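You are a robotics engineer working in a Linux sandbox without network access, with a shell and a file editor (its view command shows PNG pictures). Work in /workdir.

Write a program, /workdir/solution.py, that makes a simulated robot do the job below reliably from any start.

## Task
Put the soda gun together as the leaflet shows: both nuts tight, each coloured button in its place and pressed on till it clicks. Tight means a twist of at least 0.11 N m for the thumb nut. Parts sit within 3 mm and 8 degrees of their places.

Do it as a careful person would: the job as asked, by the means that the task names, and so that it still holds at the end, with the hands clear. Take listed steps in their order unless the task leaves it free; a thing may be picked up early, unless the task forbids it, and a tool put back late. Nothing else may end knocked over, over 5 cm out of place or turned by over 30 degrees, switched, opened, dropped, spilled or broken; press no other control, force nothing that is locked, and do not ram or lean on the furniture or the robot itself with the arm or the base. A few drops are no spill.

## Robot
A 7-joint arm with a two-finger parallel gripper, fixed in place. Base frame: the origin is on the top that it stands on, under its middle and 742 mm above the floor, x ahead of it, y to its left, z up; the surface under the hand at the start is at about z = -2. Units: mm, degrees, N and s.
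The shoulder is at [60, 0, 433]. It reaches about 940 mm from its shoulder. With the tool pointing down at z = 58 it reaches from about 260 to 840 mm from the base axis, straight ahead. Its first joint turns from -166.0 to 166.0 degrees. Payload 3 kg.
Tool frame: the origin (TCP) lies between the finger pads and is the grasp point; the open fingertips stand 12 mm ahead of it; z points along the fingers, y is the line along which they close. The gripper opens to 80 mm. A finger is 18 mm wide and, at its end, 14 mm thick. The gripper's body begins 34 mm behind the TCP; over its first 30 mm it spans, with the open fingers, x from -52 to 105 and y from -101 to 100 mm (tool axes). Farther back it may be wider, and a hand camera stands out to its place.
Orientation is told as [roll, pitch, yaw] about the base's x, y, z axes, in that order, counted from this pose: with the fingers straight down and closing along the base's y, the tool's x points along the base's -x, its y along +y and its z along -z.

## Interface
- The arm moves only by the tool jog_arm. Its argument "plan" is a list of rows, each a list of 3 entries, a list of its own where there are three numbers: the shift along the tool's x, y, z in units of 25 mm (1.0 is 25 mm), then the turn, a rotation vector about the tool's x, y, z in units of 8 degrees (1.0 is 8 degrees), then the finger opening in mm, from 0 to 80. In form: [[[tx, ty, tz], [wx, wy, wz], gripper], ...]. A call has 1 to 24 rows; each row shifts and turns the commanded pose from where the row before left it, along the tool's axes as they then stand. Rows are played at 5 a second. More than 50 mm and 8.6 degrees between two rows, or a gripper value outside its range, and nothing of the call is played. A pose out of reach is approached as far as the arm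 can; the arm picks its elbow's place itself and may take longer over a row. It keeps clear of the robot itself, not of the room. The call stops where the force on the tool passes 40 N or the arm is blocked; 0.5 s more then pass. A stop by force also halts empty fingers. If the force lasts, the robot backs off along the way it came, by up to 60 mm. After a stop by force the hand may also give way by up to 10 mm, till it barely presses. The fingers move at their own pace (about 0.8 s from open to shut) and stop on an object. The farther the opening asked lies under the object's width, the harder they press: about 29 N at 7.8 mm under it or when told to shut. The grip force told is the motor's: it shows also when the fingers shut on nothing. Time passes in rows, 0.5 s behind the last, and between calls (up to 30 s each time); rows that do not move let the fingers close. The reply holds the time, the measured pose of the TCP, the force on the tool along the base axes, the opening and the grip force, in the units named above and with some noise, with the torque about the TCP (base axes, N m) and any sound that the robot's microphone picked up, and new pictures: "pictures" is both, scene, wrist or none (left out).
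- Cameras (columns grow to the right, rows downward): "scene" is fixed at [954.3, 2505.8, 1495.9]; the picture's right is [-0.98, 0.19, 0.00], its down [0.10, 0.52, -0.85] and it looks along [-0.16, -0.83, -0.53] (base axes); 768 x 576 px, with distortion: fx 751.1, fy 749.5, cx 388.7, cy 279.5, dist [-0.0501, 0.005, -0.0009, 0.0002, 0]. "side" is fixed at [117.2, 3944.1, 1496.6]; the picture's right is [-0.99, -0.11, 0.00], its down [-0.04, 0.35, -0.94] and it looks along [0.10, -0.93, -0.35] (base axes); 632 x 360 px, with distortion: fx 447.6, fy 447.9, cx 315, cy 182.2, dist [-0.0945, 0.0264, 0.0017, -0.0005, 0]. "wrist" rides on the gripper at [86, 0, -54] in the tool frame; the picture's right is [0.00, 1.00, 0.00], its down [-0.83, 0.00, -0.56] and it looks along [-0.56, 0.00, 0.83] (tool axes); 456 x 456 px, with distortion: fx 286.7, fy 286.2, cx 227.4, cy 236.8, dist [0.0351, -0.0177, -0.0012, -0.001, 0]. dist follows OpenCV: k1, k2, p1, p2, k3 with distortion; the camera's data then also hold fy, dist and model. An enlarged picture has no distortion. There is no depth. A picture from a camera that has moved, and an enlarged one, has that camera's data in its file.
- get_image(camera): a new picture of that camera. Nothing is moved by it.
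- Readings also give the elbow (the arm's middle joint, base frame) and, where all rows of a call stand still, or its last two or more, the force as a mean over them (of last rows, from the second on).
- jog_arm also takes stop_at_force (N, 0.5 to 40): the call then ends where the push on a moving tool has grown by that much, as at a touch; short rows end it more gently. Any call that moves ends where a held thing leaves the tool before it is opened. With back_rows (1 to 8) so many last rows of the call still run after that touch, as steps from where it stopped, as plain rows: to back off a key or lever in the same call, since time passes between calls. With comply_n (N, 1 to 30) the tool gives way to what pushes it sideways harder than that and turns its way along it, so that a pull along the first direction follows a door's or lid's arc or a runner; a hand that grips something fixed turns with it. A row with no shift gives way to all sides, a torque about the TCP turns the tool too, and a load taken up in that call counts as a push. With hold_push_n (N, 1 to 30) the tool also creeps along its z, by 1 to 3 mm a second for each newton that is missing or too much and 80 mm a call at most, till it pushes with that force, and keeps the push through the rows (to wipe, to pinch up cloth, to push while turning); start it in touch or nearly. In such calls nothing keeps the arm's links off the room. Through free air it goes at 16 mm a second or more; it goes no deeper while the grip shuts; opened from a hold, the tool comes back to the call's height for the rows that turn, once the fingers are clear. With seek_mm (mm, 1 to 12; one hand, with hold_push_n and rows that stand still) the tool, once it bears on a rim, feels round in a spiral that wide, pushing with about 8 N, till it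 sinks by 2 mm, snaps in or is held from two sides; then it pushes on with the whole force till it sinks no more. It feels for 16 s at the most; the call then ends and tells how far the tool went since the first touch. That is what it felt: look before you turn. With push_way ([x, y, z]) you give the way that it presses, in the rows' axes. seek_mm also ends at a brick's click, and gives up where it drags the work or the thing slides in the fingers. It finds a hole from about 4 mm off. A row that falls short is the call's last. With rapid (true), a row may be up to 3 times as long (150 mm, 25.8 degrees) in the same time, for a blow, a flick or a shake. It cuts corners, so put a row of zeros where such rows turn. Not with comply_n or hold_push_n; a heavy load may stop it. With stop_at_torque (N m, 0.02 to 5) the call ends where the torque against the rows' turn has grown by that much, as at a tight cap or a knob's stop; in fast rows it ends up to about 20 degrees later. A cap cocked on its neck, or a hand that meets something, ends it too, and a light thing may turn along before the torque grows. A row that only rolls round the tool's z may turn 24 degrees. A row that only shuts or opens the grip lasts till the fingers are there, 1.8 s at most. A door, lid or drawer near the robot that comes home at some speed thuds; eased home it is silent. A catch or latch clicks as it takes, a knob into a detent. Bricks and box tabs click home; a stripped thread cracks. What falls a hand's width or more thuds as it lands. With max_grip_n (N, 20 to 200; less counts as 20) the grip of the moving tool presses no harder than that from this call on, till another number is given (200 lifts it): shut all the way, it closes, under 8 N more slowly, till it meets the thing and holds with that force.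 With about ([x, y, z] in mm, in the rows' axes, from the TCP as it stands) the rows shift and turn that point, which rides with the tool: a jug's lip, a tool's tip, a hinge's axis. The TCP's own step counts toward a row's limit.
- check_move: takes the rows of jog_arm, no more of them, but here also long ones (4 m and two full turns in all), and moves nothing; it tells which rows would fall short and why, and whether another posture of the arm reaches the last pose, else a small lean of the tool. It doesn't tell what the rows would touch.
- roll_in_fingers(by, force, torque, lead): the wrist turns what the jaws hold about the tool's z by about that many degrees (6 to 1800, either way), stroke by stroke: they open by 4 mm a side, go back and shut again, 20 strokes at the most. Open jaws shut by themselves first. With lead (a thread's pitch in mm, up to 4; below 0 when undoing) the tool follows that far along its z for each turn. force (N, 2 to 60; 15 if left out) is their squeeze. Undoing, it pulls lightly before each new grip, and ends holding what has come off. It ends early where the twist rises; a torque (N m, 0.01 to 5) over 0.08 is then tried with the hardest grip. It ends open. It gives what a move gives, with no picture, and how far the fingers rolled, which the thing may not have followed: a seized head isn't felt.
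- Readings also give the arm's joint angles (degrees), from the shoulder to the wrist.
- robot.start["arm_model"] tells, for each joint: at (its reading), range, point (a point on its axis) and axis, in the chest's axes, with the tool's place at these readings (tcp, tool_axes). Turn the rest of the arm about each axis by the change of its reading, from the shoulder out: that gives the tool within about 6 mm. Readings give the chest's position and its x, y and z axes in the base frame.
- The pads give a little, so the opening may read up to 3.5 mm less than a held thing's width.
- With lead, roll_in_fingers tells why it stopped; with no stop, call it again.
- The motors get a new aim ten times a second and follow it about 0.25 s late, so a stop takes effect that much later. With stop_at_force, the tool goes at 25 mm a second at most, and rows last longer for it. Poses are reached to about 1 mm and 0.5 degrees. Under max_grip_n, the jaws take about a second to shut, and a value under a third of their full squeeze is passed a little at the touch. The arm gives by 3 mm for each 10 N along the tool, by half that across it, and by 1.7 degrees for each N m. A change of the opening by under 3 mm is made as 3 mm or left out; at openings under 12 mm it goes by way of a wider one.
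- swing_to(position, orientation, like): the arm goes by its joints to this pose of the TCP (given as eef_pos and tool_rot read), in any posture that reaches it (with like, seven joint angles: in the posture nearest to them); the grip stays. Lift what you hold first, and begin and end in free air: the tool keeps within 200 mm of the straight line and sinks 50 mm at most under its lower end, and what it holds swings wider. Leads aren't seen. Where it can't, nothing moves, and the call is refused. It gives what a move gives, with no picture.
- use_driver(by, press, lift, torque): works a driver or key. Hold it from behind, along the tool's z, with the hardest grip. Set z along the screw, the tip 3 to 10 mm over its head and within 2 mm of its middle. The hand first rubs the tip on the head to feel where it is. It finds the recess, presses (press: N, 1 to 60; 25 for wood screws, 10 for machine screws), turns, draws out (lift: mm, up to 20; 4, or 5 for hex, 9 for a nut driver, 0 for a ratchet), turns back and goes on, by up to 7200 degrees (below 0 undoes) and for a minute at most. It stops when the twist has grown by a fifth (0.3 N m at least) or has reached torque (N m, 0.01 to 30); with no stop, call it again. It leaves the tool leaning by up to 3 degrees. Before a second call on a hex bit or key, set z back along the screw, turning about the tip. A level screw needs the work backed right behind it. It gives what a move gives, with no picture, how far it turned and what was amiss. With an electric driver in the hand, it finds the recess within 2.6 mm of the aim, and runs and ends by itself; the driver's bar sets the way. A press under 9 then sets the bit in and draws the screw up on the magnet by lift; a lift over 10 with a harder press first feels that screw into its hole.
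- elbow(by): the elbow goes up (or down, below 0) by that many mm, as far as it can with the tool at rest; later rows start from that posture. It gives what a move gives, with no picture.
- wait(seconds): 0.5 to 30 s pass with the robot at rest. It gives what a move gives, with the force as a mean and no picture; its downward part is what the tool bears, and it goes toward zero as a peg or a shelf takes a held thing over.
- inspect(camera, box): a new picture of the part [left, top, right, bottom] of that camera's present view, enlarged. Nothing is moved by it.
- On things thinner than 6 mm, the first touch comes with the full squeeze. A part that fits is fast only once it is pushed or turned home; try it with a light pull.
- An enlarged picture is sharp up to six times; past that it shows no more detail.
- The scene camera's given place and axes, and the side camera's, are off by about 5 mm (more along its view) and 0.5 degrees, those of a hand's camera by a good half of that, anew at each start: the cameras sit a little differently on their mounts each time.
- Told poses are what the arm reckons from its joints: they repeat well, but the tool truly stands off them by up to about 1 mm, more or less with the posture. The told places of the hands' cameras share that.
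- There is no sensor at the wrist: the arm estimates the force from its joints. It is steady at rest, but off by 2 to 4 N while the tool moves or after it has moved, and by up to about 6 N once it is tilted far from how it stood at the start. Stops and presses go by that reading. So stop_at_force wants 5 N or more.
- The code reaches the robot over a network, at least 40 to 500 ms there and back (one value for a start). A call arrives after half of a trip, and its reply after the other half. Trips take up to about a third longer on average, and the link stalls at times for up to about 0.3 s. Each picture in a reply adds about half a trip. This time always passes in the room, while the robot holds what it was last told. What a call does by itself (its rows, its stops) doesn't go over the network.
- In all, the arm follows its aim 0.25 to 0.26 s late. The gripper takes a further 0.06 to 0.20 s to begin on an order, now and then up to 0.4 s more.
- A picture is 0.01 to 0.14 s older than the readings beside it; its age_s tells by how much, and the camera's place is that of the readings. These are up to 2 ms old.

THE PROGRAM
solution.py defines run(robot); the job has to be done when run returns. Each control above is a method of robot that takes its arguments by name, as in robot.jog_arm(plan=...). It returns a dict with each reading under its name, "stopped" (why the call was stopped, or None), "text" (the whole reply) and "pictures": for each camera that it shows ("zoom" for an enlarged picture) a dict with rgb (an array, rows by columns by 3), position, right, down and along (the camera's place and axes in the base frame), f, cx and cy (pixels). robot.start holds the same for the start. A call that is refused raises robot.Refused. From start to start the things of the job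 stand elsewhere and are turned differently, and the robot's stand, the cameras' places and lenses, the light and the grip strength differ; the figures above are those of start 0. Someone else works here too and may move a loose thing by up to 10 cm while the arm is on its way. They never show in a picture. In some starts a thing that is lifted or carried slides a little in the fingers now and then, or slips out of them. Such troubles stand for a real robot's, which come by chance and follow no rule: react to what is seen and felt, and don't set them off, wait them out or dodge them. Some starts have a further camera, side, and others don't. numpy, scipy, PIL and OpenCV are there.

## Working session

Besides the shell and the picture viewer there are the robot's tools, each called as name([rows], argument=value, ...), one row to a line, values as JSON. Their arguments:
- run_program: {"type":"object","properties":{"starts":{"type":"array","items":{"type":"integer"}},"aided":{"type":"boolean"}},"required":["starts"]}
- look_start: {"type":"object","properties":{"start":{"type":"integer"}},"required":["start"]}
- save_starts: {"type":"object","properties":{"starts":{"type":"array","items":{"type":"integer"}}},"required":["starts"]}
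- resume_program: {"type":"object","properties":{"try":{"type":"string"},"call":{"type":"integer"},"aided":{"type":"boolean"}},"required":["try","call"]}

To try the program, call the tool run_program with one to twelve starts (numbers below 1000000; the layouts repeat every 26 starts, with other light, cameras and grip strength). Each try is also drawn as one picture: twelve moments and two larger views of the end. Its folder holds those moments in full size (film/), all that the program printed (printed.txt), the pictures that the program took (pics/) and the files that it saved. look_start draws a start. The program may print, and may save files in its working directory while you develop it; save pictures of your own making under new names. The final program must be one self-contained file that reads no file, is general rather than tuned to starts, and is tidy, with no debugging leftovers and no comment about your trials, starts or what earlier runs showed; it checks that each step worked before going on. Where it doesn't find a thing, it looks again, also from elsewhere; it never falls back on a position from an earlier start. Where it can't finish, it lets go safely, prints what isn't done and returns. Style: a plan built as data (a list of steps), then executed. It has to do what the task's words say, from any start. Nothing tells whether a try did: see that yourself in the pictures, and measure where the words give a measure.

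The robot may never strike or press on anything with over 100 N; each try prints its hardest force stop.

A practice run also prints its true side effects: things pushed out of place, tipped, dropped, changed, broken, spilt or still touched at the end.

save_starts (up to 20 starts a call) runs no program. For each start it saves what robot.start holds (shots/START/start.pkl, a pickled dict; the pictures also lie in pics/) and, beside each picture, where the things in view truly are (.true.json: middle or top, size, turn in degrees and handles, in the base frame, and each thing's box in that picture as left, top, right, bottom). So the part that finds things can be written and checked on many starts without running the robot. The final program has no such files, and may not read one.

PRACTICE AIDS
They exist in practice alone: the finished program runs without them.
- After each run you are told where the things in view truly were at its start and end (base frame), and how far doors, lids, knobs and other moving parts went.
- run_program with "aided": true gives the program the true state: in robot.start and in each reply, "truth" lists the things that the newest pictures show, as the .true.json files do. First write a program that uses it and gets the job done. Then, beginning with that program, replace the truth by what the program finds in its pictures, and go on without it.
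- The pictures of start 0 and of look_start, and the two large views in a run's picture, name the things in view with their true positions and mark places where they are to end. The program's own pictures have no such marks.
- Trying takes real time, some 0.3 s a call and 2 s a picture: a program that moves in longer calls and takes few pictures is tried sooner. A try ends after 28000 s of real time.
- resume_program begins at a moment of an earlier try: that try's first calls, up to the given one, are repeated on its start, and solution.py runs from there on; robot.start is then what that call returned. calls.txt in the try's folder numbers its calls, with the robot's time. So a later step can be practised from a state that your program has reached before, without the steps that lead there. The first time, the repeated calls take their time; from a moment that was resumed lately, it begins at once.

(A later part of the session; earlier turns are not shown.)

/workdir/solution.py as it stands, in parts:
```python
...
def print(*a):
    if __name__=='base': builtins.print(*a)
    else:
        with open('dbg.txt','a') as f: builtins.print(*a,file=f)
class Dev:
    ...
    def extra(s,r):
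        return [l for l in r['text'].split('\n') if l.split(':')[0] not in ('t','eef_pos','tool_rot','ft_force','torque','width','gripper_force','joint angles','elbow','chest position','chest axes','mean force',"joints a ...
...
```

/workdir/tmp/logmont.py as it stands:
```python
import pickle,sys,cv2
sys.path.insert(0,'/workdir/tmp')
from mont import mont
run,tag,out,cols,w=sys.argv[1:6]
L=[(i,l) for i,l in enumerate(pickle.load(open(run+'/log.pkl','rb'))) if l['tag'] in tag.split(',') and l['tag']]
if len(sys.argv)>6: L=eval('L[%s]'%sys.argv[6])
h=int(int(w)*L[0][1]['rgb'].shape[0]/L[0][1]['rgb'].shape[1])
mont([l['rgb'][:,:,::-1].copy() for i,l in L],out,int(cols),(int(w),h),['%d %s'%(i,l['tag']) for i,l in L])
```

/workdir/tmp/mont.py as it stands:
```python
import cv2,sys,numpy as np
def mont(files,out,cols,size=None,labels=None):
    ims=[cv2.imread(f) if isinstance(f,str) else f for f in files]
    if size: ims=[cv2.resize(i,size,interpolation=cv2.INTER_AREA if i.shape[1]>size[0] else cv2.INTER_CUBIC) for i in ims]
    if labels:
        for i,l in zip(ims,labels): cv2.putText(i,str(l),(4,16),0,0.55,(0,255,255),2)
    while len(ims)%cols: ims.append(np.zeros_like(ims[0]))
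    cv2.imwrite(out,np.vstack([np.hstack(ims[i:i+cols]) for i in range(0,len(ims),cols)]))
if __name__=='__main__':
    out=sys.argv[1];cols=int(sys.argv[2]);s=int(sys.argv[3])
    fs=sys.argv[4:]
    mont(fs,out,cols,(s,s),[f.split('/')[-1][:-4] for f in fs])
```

View /workdir/tmp/a.png

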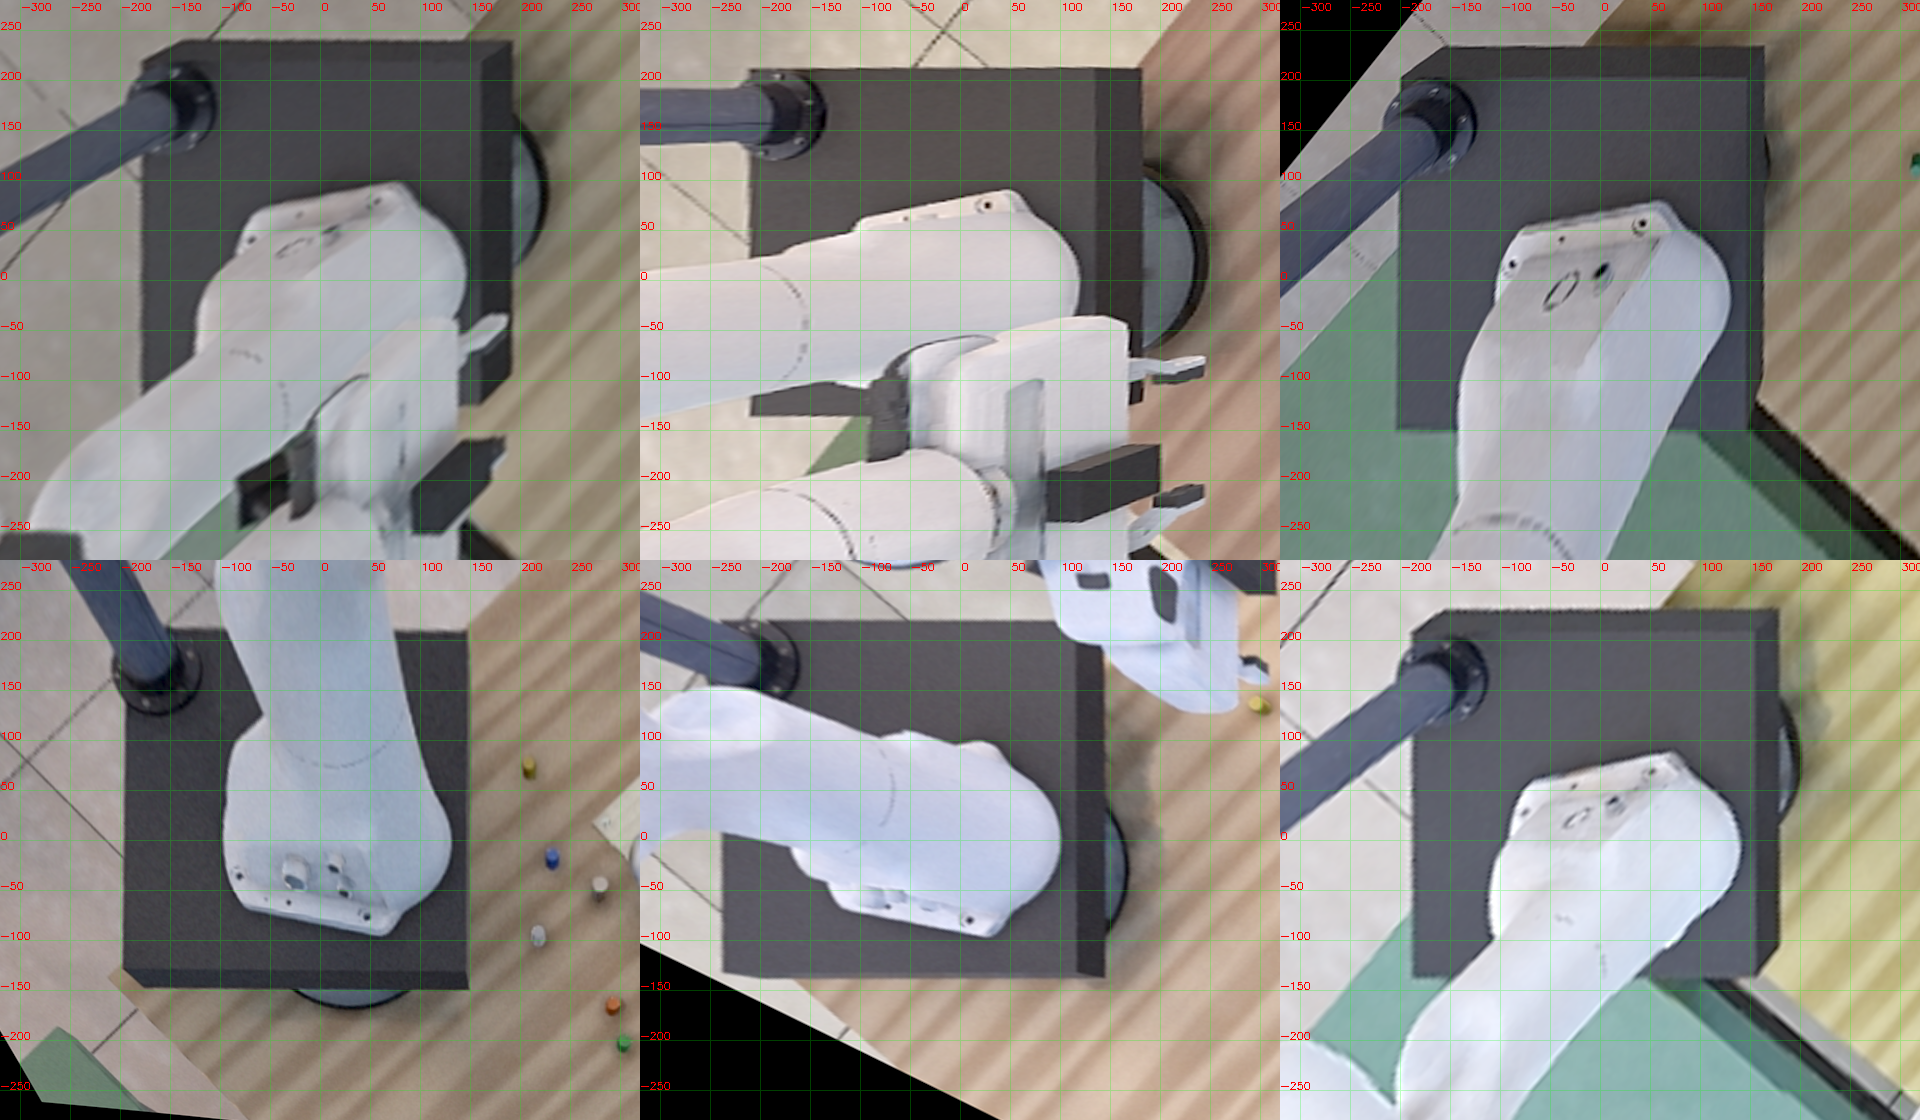

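View /workdir/tmp/b.png

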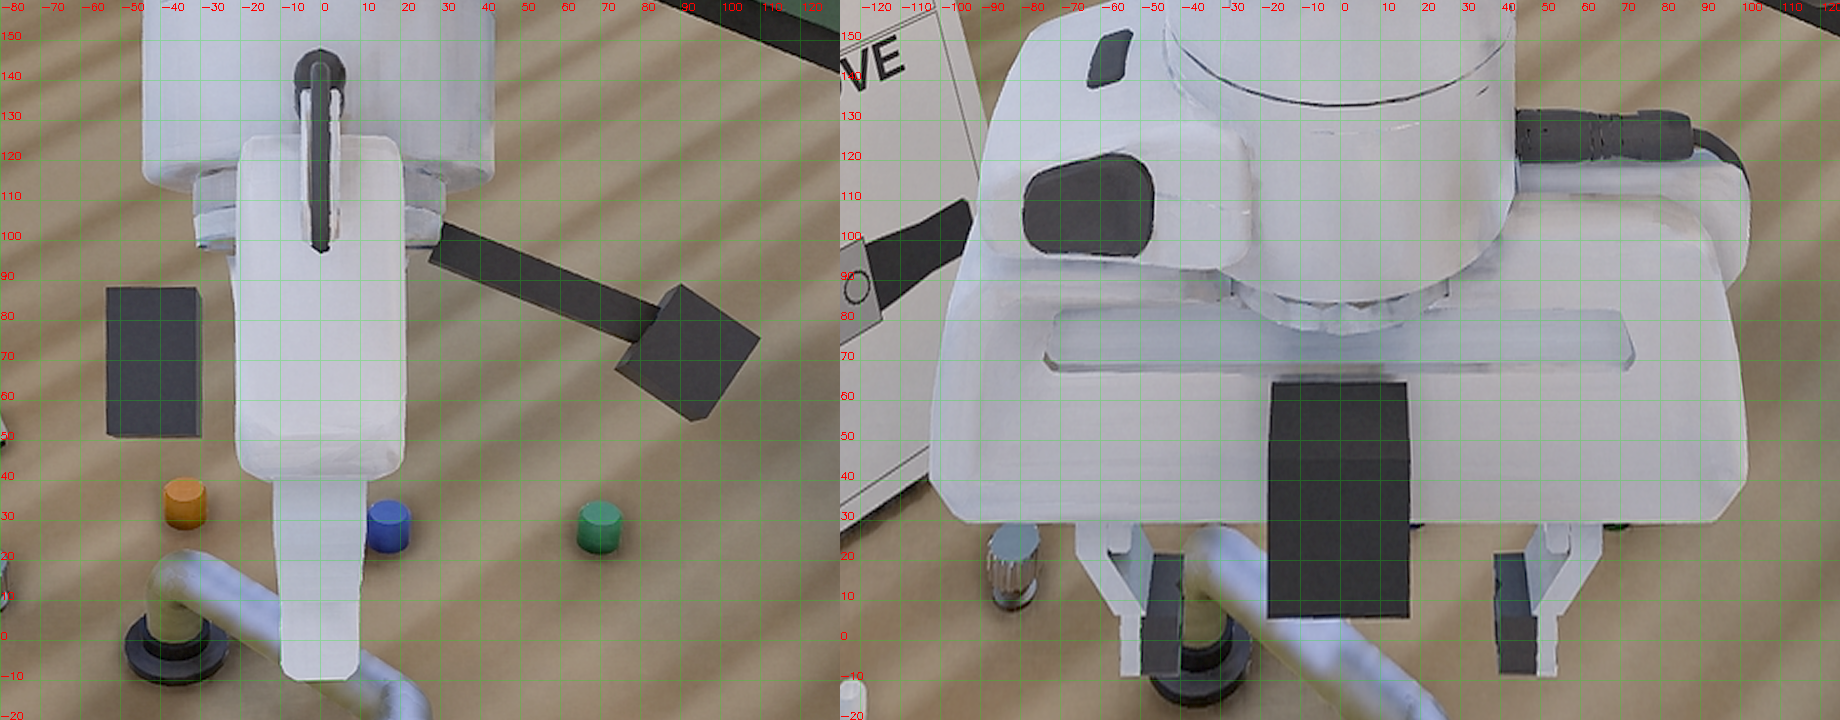

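```bash
cd /workdir; mkdir -p src; cat > src/10_head.py <<'E'
"""Puts the soda gun together as its leaflet shows: valves, button plate, thumb nuts, buttons.

Everything is found with the hand camera, by laying the known shapes on the edges in its pictures.
Units are mm, degrees and N. A pose of the hand is [x, y, z, yaw, tilt]; the tilt is a turn about
the line along which the fingers close, and raises the camera where it is positive.
The gun's frame lies on its top, amid the six bores: x points to the nozzle, y to the label.
"""
from dataclasses import dataclass
from itertools import combinations, product

import cv2
import numpy as np
from numpy.linalg import norm
from scipy.optimize import least_squares
from scipy.spatial.transform import Rotation

E
cat > src/20_geometry.py <<'E'
# ---------------------------------------------------------------- geometry

X, Y, Z = np.eye(3)
FINGERS_DOWN = np.diag([-1.0, 1.0, -1.0])


class Trouble(Exception):
    """Something did not go as planned; the step may be tried again."""


def turn(vector):
    return Rotation.from_rotvec(vector, degrees=True).as_matrix()


def unit(vectors):
    return vectors / np.maximum(norm(vectors, axis=-1, keepdims=True), 1e-9)


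def wrap(angle, low=-180.0):
    return (angle - low) % 360 + low


def bearing(vector):
    return np.degrees(np.arctan2(vector[..., 1], vector[..., 0]))


def heading(angle):
    angle = np.radians(angle)
    return np.stack([np.cos(angle), np.sin(angle), np.zeros_like(angle)], -1)


def hand_axes(yaw, tilt):
    return turn(np.multiply.outer(yaw, Z)) @ FINGERS_DOWN @ turn(np.multiply.outer(tilt, Y))


def shifted(pose, shift):
    return np.r_[pose[:3] + shift, pose[3:]]


@dataclass
class Frame:
    """An upright frame."""
    origin: np.ndarray
    yaw: float

    def along(self, vectors):
        return np.asarray(vectors, float) @ turn(self.yaw * Z).T

    def at(self, points):
        return self.origin + self.along(points)

    def local(self, points):
        return (points - self.origin) @ turn(self.yaw * Z)

    def edges(self, edges):
        return self.at(edges[0]), self.along(edges[1])


def circle(centre, radius, count=24):
    """Edges are pairs of points and tangents; these run counterclockwise."""
    angles = np.arange(count) * 360 / count
    return centre + radius * heading(angles), heading(angles + 90)


def line(start, end, count=16):
    start, end = np.array(start, float), np.array(end, float)
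    shares = (np.arange(count)[:, None] + 0.5) / count
    return start + shares * (end - start), np.tile(unit(end - start), (count, 1))


def joined(edges):
    return tuple(np.concatenate(column) for column in zip(*edges))


def rectangle(left, right, near, far, z=0.0, count=16):
    corners = [(left, near, z), (right, near, z), (right, far, z), (left, far, z)]
    return joined([line(corners[i - 1], corners[i], count) for i in range(4)])


E
cat > src/30_camera.py <<'E'
# ---------------------------------------------------------------- pictures

CAMERA_PLACE = np.array([86.0, 0.0, -54.0])
CAMERA_AXES = np.array([[0.0, 1.0, 0.0], [-0.827, 0.0, -0.562], [-0.562, 0.0, 0.827]]).T


class Shot:
    """An enlarged picture of the hand camera. mount: how that camera is off (shift, turn)."""

    def __init__(self, picture, mount):
        self.rgb = picture["rgb"].astype(np.float32)
        self.tone = cv2.GaussianBlur(self.rgb, (0, 0), 0.8)
        self.size = self.rgb.shape[0]
        self.focal = picture["f"]
        self.middle = np.array([picture["cx"], picture["cy"]])
        self.told_eye = np.array(picture["position"], float)
        self.told_axes = np.stack([picture[key] for key in ("right", "down", "along")], 1)
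        self.remount(mount)

    def remount(self, mount):
        self.eye = self.told_eye + self.told_axes @ mount[:3]
        self.axes = self.told_axes @ turn(mount[3:])

    def pixels(self, points):
        seen = (points - self.eye) @ self.axes
        return self.middle + self.focal * seen[..., :2] / np.maximum(seen[..., 2:], 1.0)

    def scale(self, point):
        """Pixels for each mm at that point."""
        return self.focal / max((point - self.eye) @ self.axes[:, 2], 1.0)

    def shows(self, points, border=3):
        pixels = self.pixels(points)
        return ((pixels > border) & (pixels < self.size - 1 - border)).all(-1)

    def on_level(self, pixels, z):
        rays = np.c_[(pixels - self.middle) / self.focal, np.ones(len(pixels))] @ self.axes.T
        return self.eye + rays * (z - self.eye[2]) / rays[:, 2:]

    def colours(self, points):
        return sample(self.tone, self.pixels(points))

    def across(self, points, tangents):
        """Where edges lie in the picture, and their normals there (outward on a circle)."""
        pixels = self.pixels(points)
        ahead = unit(self.pixels(points + 0.05 * tangents) - pixels)
        return pixels, np.stack([-ahead[..., 1], ahead[..., 0]], -1)

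    def snap(self, points, tangents, reach, polarity=0):
        """The strongest picture edge within reach pixels of each point: place, normal, contrast."""
        pixels, normals = self.across(points, tangents)
        offsets = np.arange(-np.ceil(reach) - 0.5, np.ceil(reach) + 0.6, 0.25)
        profile = sample(self.tone, pixels[:, None] + offsets[:, None] * normals[:, None],
                         cv2.INTER_CUBIC)
        steps, offsets = profile[:, 4:] - profile[:, :-4], offsets[2:-2]
        contrast = polarity * steps.sum(2) / 1.7 if polarity else norm(steps, axis=2)
        best = contrast.argmax(1)
        peak = (best > 0) & (best < len(offsets) - 1) & self.shows(points)
        return pixels + offsets[best, None] * normals, normals, contrast.max(1).clip(0) * peak


def sample(image, pixels, method=cv2.INTER_LINEAR):
    flat = pixels.reshape(-1, 2).astype(np.float32)
    rows = np.resize(flat, (len(flat) // 1024 + 1, 1024, 2))
    values = cv2.remap(image, rows, None, method, borderMode=cv2.BORDER_REPLICATE)
    return values.reshape(-1, *image.shape[2:])[:len(flat)].reshape(
        *pixels.shape[:-1], *image.shape[2:])


def fit(model, guess, shots, reaches, slack, polarity=0):
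    """Lays model(values, shot) -> edges on the pictures.

    reaches: how far to look for an edge in each round (mm). slack: how far each value may be
    expected from the guess. Gives the values and the share of the edges that the pictures bear out.
    """
    guess = values = np.array(guess, float)

    def gaps(trial, targets):
        return np.concatenate([((shot.pixels(model(trial, shot)[0]) - place) * normal).sum(1) / scale
                               for shot, (place, normal, scale) in zip(shots, targets)])

    for reach in reaches:
        targets, weights, shown = [], [], []
        for shot in shots:
            points, tangents = model(values, shot)
            scale = shot.scale(points.mean(0))
            place, normal, contrast = shot.snap(points, tangents, max(reach * scale, 2), polarity)
            targets.append((place, normal, max(reach * scale / 3, 0.7)))
            weights.append(np.clip((contrast - 1.5) / 4, 0, 1))
            shown.append(shot.shows(points))
        weight = np.concatenate(weights)

        def residuals(trial):
            gap = gaps(trial, targets)
            return np.r_[weight * gap / np.sqrt(1 + gap ** 2 / 2), (trial - guess) / slack]

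        values = least_squares(residuals, values, x_scale=slack, max_nfev=15).x
    close = np.abs(gaps(values, targets)) < 1.5
    return values, (weight * close).sum() / max(np.concatenate(shown).sum(), 1)


E
cat > src/40_arm.py <<'E'
# ---------------------------------------------------------------- the arm

SHOULDER = np.array([60.0, 0.0, 433.0])
YAW_SPAN = (-100.0, 190.0)  # of the hand against the arm's own bearing, as the last joint allows


def reachable_yaw(point, yaw):
    """That yaw, counted so that the last joint gets there."""
    return wrap(yaw, bearing(point - SHOULDER) + sum(YAW_SPAN) / 2 - 180)


def view_pose(point, distance, yaw, tilt=0.0):
    """The pose that has the point in the middle of the camera's view."""
    place = point - hand_axes(yaw, tilt) @ (CAMERA_PLACE + distance * CAMERA_AXES[:, 2])
    return np.r_[place, reachable_yaw(place, yaw), tilt]


class Arm:
    """Moves the hand along straight lines, and keeps its readings."""

    def __init__(self, robot):
        self.robot = robot
        self.lens = robot.start["pictures"]["wrist"]
        self.mount = np.zeros(6)
        self.note(robot.start)
        self.opening = float(np.clip(self.width, 0, 80))

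    def note(self, reply, aim=None):
        """Keeps a reply's readings. aim: where the call should have ended, if nothing stopped it."""
        self.reply = reply
        self.place = np.array(reply["eef_pos"], float)
        self.axes = Rotation.from_euler("xyz", reply["tool_rot"], degrees=True).as_matrix()
        self.axes = self.axes @ FINGERS_DOWN
        self.joints = np.array(reply["joint angles"], float)
        self.force = np.array(reply["ft_force"], float)
        self.width = reply["width"]
        self.aim_place, self.aim_axes = aim or (self.place, self.axes)

    @property
    def pose(self):
        yaw = reachable_yaw(self.place, bearing(self.axes[:, 1]) - 90)
        return np.r_[self.place, yaw, np.degrees(np.arctan2(self.axes[2, 0], -self.axes[2, 2]))]

    def rows(self, poses, step, swing):
        """The rows that lead through the poses, by at most step mm and swing degrees each."""
        rows, place, axes = [], self.aim_place, self.aim_axes
        start = np.r_[place, self.pose[3:]]
        for end in poses:
            count = int(max(norm(end[:3] - start[:3]) / step, norm(end[3:] - start[3:]) / swing)) + 1
            for pose in np.linspace(start, end, count + 1)[1:]:
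                new_axes = hand_axes(*pose[3:])
                spin = Rotation.from_matrix(axes.T @ new_axes).as_rotvec(degrees=True)
                spin *= min(1, (swing + 1) / max(norm(spin), 1e-9))
                rows.append([((pose[:3] - place) @ axes / 25).tolist(), (spin / 8).tolist(),
                             self.opening])
                place, axes = pose[:3], axes @ turn(spin)
            start = end
        return rows

    def go(self, *poses, step=35.0, **guards):
        """Goes through the poses; tells whether it got to the last without a stop."""
        rows = self.rows(poses, step, 7.5)
        for first in range(0, len(rows), 24):
            reply = self.robot.jog_arm(plan=rows[first:first + 24], **guards)
            if reply["stopped"] or "out of reach" in reply["text"]:
                self.note(reply)
                return False
        self.note(reply, (poses[-1][:3], hand_axes(*poses[-1][3:])))
        return True

    def move(self, *poses, **options):
        """Goes through free air, and learns from the miss where the arm's own aim lies."""
        if not self.go(*poses, **options):
            raise Trouble(self.reply["stopped"] or "a pose was out of reach")
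        miss = Rotation.from_matrix(self.axes @ self.aim_axes.T).as_rotvec(degrees=True)
        self.aim_place = self.aim_place + 0.5 * (self.place - self.aim_place)
        self.aim_axes = turn(0.5 * miss) @ self.aim_axes

    def reaches(self, poses):
        return "every row is in reach" in self.robot.check_move(plan=self.rows(poses, 150, 30))["text"]

    def still_rows(self, count):
        return [[[0, 0, 0], [0, 0, 0], self.opening]] * count

    def grip(self, opening, **options):
        self.opening = float(opening)
        self.note(self.robot.jog_arm(plan=self.still_rows(2), **options),
                  (self.aim_place, self.aim_axes))

    def shoot(self, point=None, radius=None):
        """A picture of what lies within radius of the point, or of the whole view."""
        size = self.lens["rgb"].shape[0]
        middle, half = np.full(2, size / 2), size / 2
        if point is not None:
            seen = ((point - self.place) @ self.axes - CAMERA_PLACE) @ CAMERA_AXES - self.mount[:3]
            scale = self.lens["f"] / max(seen[2], 1.0)
            half = np.clip(radius * scale, size / 12, size / 2)
            middle = np.clip([self.lens["cx"], self.lens["cy"]] + scale * seen[:2], half, size - half)
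        box = np.round(np.r_[middle - half, middle + half]).astype(int).tolist()
        return Shot(self.robot.inspect(camera="wrist", box=box)["pictures"]["zoom"], self.mount)


E
cat > src/50_gun.py <<'E'
# ---------------------------------------------------------------- finding the gun

GUN_HEIGHT = 70.0
BORES = np.array([[x, y, 0.0] for y in (-13, 13) for x in (27, 0, -27)])
STUDS = np.array([[56.0, 0.0, 0.0], [-56.0, 0.0, 0.0]])
BORE_EDGES = joined([circle(bore, 6.75) for bore in BORES])
LABEL_DOTS = np.array([[x, y, 3 - GUN_HEIGHT] for y in (41, 63) for x in (35, 0, -35)])


def spot_gun(shot, level):
    """The gun's frame, but for half a turn, from six black spots on a dark face; or None."""
    grey = shot.tone.mean(2)
    bore = 13.5 * shot.focal / (shot.eye[2] - level)
    kernel = cv2.getStructuringElement(cv2.MORPH_ELLIPSE, (int(1.6 * bore) | 1,) * 2)
    around = cv2.morphologyEx(grey, cv2.MORPH_CLOSE, kernel)
    _, _, stats, middles = cv2.connectedComponentsWithStats((grey < 0.6 * around).astype(np.uint8))
    middles = middles[(stats[:, 4] > 0.15 * bore ** 2) & (stats[:, 2:4].max(1) < 1.7 * bore)]
    spots = shot.on_level(middles, level)
    found = []
    for one, other in combinations(spots, 2):
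        size = norm(one - other) / 26
        if abs(size - 1) < 0.15:
            frame = Frame((one + other) / 2, bearing(one - other) + 90)
            gaps = norm(frame.at(size * BORES)[:, None] - spots, axis=2)
            shade = shot.colours(frame.at([[x, 0, 0] for x in (-40, -13, 13, 40)])).mean()
            if gaps.min(1).max() < 4 and shade < 0.9 * np.median(grey):
                six = spots[gaps.argmin(1)]
                found.append((shade, Frame(six.mean(0), bearing(BORES[:, 0] @ six))))
    return min(found, key=lambda entry: entry[0])[1] if found else None


def label_contrast(shot, gun):
    """How much brighter the label's dots are than the black between them."""
    between = [[x, y, LABEL_DOTS[0, 2]] for y in (41, 63) for x in (-49, -17, 17, 49)]
    return (np.median(shot.colours(gun.at(LABEL_DOTS)).max(1))
            - np.median(shot.colours(gun.at(between)).max(1)))


def fit_mount(shots, gun):
    """The camera's mount and the gun's frame that fit pictures of the bores from all sides."""
    def bores(values, shot):
        shot.remount(values[:6])
        return Frame(values[6:9], values[9]).edges(BORE_EDGES)

    sightings = []
    for shot in shots:
        seen = spot_gun(shot, gun.origin[2])
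        if seen:
            seen.yaw = gun.yaw + wrap(2 * (seen.yaw - gun.yaw)) / 2
            values, _ = fit(lambda v, _: Frame(v[:3], v[3]).edges(BORE_EDGES),
                            np.r_[seen.origin, seen.yaw], [shot], (3, 1), [10, 10, 10, 3], 1)
            sightings.append((shot, shot.pixels(Frame(values[:3], values[3]).at(BORE_EDGES[0]))))
    if len(sightings) < 4:
        raise Trouble("the bores were not seen from enough sides")
    guess = np.r_[np.zeros(6), gun.origin, gun.yaw]
    slack = np.array([3, 3, 4, 0.3, 0.3, 0.3, 20, 20, 20, 5])
    rough = least_squares(lambda v: np.concatenate(
        [(shot.pixels(bores(v, shot)[0]) - pixels).ravel() / 10 for shot, pixels in sightings]
        + [(v - guess) / slack]), guess, x_scale=slack).x
    values, support = fit(bores, rough, [shot for shot, _ in sightings], (2, 1.5), slack, 1)
    if support < 0.6:
        raise Trouble("the pictures of the gun do not agree")
    return values[:6], Frame(values[6:9], values[9])


E
cat > dev/hook.py <<'E'

import pickle, time, builtins
np.set_printoptions(precision=2, suppress=True, linewidth=200, legacy='1.25')
LOG=[]; TAG=['']; T0=time.time()
def dbg(*a):
    with open('dbg.txt','a') as f: builtins.print(*a,file=f)
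class Spy:
    def __init__(s,robot):
        s.r=robot; s.start=robot.start; s.Refused=robot.Refused; s.last=robot.start; s.n=0; s.truth={}
        if 'wrist' not in (robot.start.get('pictures') or {}):
            s.start=dict(robot.start,pictures=robot.get_image(camera='wrist')['pictures'])
    def __getattr__(s,name):
        def call(**k):
            r=getattr(s.r,name)(**k); s.n+=1
            if 'eef_pos' in r:
                s.last=r
                ex=[l[:230] for l in r['text'].split('\n') if l.split(':')[0] not in ('t','eef_pos','tool_rot','ft_force','torque','width','gripper_force','joint angles','elbow','chest position','chest axes','mean force',"joints allow a turn about the tool's z of")]
                dbg('   #%d'%s.n,r['t'],name if name!='jog_arm' else 'jog%d g%g'%(len(k['plan']),k['plan'][-1][2]),{a:b for a,b in k.items() if a!='plan'} or '',r['eef_pos'],r['tool_rot'],'F',r['ft_force'],'Tz',r['torque'][2],'w',r['width'],r['gripper_force'],'q',[int(q) for q in r['joint angles']],*ex)
            elif name=='check_move': dbg('   #%d'%s.n,'check',r['text'][:200])
            for kind,v in (r.get('pictures') or {}).items():
                l=dict(v,kind=kind,tag=TAG[0],p=np.array(s.last['eef_pos']),rot=s.last['tool_rot'],q=s.last['joint angles'],width=s.last['width'],truth=r.get('truth'),call=s.n)
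                LOG.append(l); dbg('   #%d'%s.n,'pic',len(LOG)-1,TAG[0])
            return r
        return call
def save(**extra):
    pickle.dump(LOG,open('log.pkl','wb')); pickle.dump(extra,open('extra.pkl','wb'))
E
cat > dev/e4.py <<'E'
def run(robot):
    robot=Spy(robot); arm=Arm(robot); ex={}
    try:
        TAG[0]='search'
        p=arm.pose; az0=bearing(p[:3]-SHOULDER); p[2]=430; arm.move(p)
        for az in sorted((25,-45,80),key=lambda a:abs(a-az0-20)):
            arm.move(np.r_[SHOULDER+430*heading(az),az,24])
            shot=arm.shoot(); gun=spot_gun(shot,GUN_HEIGHT-4); dbg(gun)
            if gun: break
        az=bearing(gun.origin-SHOULDER)
        TAG[0]='gun'
        arm.move(view_pose(gun.origin,400,az,30))
        shots=[arm.shoot(gun.origin,110)]
        gun=spot_gun(shots[0],gun.origin[2])
        both=[Frame(gun.origin,gun.yaw+a) for a in (0,180)]
        dbg('label',[label_contrast(shots[0],g) for g in both])
        gun=max(both,key=lambda g:label_contrast(shots[0],g))
        for dist,yaw,tilt in ((260,0,0),(170,0,30),(150,-75,0),(150,5,0),(150,85,0),(150,165,0),(260,165,0)):
            arm.move(view_pose(gun.origin,dist,az+yaw,tilt)); shots.append(arm.shoot(gun.origin,60))
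        arm.mount,gun=fit_mount(shots,gun)
        ex.update(mount=arm.mount,gun=(gun.origin,gun.yaw)); dbg('MOUNT',arm.mount,gun)
        TAG[0]='survey'
        arm.move(view_pose(gun.origin,400,az,30))
        for x,y in ((-250,-110),(0,-110),(250,-110),(250,130),(0,130),(-250,130)):
            c=gun.at([x,y,-GUN_HEIGHT]); d=c-SHOULDER; d[2]=0; a=bearing(d)
            eye=SHOULDER+np.clip(norm(d)-60,300,620)*heading(a); eye[2]=440
            tilt=34-np.degrees(np.arctan2((c-eye)@heading(a),440))
            arm.move(view_pose(c,norm(c-eye),a,tilt))
            TAG[0]='wide'; arm.shoot()
            TAG[0]='survey'; arm.shoot(c,190)
        TAG[0]='leaflet'
        c=gun.at([0,-350,50]); eye=gun.at([0,60,330])
        arm.move(view_pose(gun.origin,400,az,30))
        arm.move(view_pose(gun.origin+[0,0,100],260,gun.yaw-90,-15)); arm.shoot()
    except Exception as e:
        import traceback; dbg(traceback.format_exc()); print('FAIL',e)
    save(**ex)
E
cat src/[1-5]*.py dev/hook.py dev/e4.py > solution.py
```

```text
(no output)
```

run_program(starts=[11,9], aided=true)

```text
start 11: the program ran to its end; ended at 58 s after 43 calls; force stops 0; side effects: none; picture: runs/008_start11/film.png
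truly, at the start (base frame, mm): 
truly, at the end (base frame, mm):

start 9: the program ran to its end; ended at 23 s after 19 calls; force stops 0; side effects: none; picture: runs/008_start9/film.png
truly, at the start (base frame, mm): valve middle [386.0, -448.0, 16.0], turned -137.0 degrees; valve middle [242.0, -633.0, 16.0], turned -145.0 degrees; valve middle [149.0, -596.0, 16.0], turned 9.0 degrees; valve middle [291.0, -641.0, 16.0], turned -111.0 degrees; valve middle [422.0, -389.0, 16.0], turned -15.0 degrees; valve middle [293.0, -480.0, 19.0], turned 12.0 degrees; button plate middle [272.0, -725.0, 15.0], turned 138.0 degrees; thumb nut middle [370.0, -398.0, 8.0], turned -48.0 degrees; thumb nut middle [308.0, -389.0, 8.0], turned -99.0 degrees; red button middle [237.0, -290.0, 5.0], turned -19.0 degrees; yellow button middle [7.0, -513.0, 5.0], turned -42.0 degrees; white button middle [59.0, -418.0, 5.0], turned 8.0 degrees; orange button middle [52.0, -303.0, 5.0], turned -10.0 degrees; green button middle [46.0, -200.0, 5.0], turned 49.0 degrees; blue button middle [107.0, -551.0, 5.0], turned -33.0 degrees; leaflet middle [-45.0, -708.0, 127.0], turned 129.0 degrees
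truly, at the end (base frame, mm): valve middle [386.0, -448.0, 16.0], turned -137.0 degrees; valve middle [242.0, -633.0, 16.0], turned -145.0 degrees; valve middle [149.0, -596.0, 16.0], turned 9.0 degrees; valve middle [291.0, -641.0, 16.0], turned -111.0 degrees; valve middle [422.0, -389.0, 16.0], turned -15.0 degrees; valve middle [293.0, -480.0, 19.0], turned 12.0 degrees; button plate middle [272.0, -725.0, 15.0], turned 138.0 degrees; thumb nut middle [370.0, -398.0, 8.0], turned -48.0 degrees; thumb nut middle [308.0, -389.0, 8.0], turned -99.0 degrees; red button middle [237.0, -290.0, 5.0], turned -19.0 degrees; yellow button middle [7.0, -513.0, 5.0], turned -42.0 degrees; white button middle [59.0, -418.0, 5.0], turned 8.0 degrees; orange button middle [52.0, -303.0, 5.0], turned -10.0 degrees; green button middle [46.0, -200.0, 5.0], turned 49.0 degrees; blue button middle [107.0, -551.0, 5.0], turned -33.0 degrees; plate rest middle [272.0, -725.0, 5.0], turned 138.0 degrees
FAIL the bores were not seen from enough sides
```

```bash
cd /workdir; grep -v '   #' runs/008*/dbg.txt;  python3 tmp/logmont.py runs/008_start9 search,wide,survey,leaflet tmp/a.png 5 400
```

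```text
runs/008_start11/dbg.txt:None
runs/008_start11/dbg.txt:Frame(origin=array([454.82, 167.77,  66.  ]), yaw=-134.65449211586923)
runs/008_start11/dbg.txt:label [0.4005127, 124.35677]
runs/008_start11/dbg.txt:MOUNT [-1.38  0.66  4.85 -0.26 -0.01  0.12] Frame(origin=array([457.93, 168.68,  68.63]), yaw=45.01339236239122)
runs/008_start9/dbg.txt:Frame(origin=array([ 269.23, -522.73,   66.  ]), yaw=139.39347601901702)
runs/008_start9/dbg.txt:label [-0.8490143, 129.6942]
runs/008_start9/dbg.txt:Traceback (most recent call last):
runs/008_start9/dbg.txt:  File "solution.py", line 409, in run
runs/008_start9/dbg.txt:    arm.mount,gun=fit_mount(shots,gun)
runs/008_start9/dbg.txt:                  ~~~~~~~~~^^^^^^^^^^^
runs/008_start9/dbg.txt:  File "solution.py", line 352, in fit_mount
runs/008_start9/dbg.txt:    raise Trouble("the bores were not seen from enough sides")
runs/008_start9/dbg.txt:<run_path>.Trouble: the bores were not seen from enough sides
runs/008_start9/dbg.txt:
```

View /workdir/tmp/a.png

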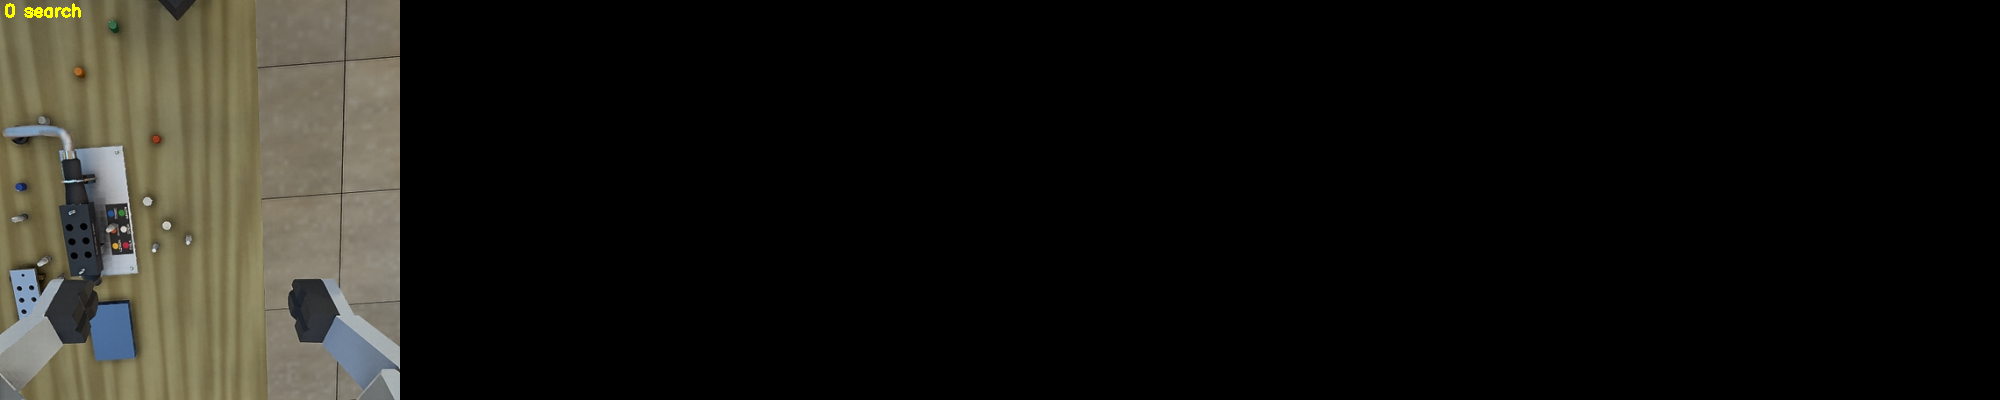

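```bash
cd /workdir; cat > tmp/off.py <<'E'
import sys,glob,pickle,time
sys.path.insert(0,'/workdir/tmp')
from mont import mont
for f in sorted(glob.glob('/workdir/src/*.py')): exec(compile(open(f).read(),f,'exec'))
np.set_printoptions(precision=2, suppress=True, linewidth=200, legacy='1.25')
def load(run):
    if '/' not in run: run='/workdir/runs/'+run
    L=pickle.load(open(run+'/log.pkl','rb')); ex=pickle.load(open(run+'/extra.pkl','rb'))
    S=[]
    for l in L:
        s=Shot(l,ex.get('mount',np.zeros(6))); s.l=l; s.tag=l['tag']; S.append(s)
    truth={}
    for l in L:
        for t in l['truth'] or []: truth[(t['name'],)+tuple(t['centre'])]=t
    ex['truth']=list(truth.values())
    return S,ex,Frame(*ex['gun']) if 'gun' in ex else None
def ortho(s,o,ax,ay,xr,yr,k):
    A,B=np.meshgrid(np.arange(xr[0],xr[1],1/k),np.arange(yr[1],yr[0],-1/k))
    P=o+A[...,None]*ax+B[...,None]*ay
    return (sample(s.rgb,s.pixels(P))*s.shows(P,0)[...,None])[...,::-1].astype(np.uint8).copy()
def bgr(s,k=1): return cv2.resize(s.l['rgb'][...,::-1].copy(),None,fx=k,fy=k,interpolation=cv2.INTER_CUBIC)
def dots(im,s,P,k=1,c=(0,255,0),r=1):
    for u in s.pixels(np.asarray(P).reshape(-1,3)):
        if abs(u).max()<5000: cv2.circle(im,tuple(np.round(((u+.5)*k-.5)*8).astype(int).tolist()),int(r*8),c,-1,cv2.LINE_AA,3)
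    return im
E
python3 - <<'E'
exec(open('/workdir/tmp/off.py').read())
S,ex,gun=load('008_start9')
print([(int(s.tone[228,228].mean()),int(np.median(s.tone.mean(2)))) for s in S])
E
sed -i 's/ and shade < 0.9 \* np.median(grey):/ and shade < 105:/' src/50_gun.py; cat src/[1-5]*.py dev/hook.py dev/e4.py > solution.py; python3 tmp/logmont.py runs/008_start11 gun,search,wide,survey,leaflet tmp/a.png 6 330
```

```text
[(113, 111), (57, 96), (63, 62), (31, 36), (47, 50), (54, 55), (61, 63), (55, 64), (63, 62)]
```

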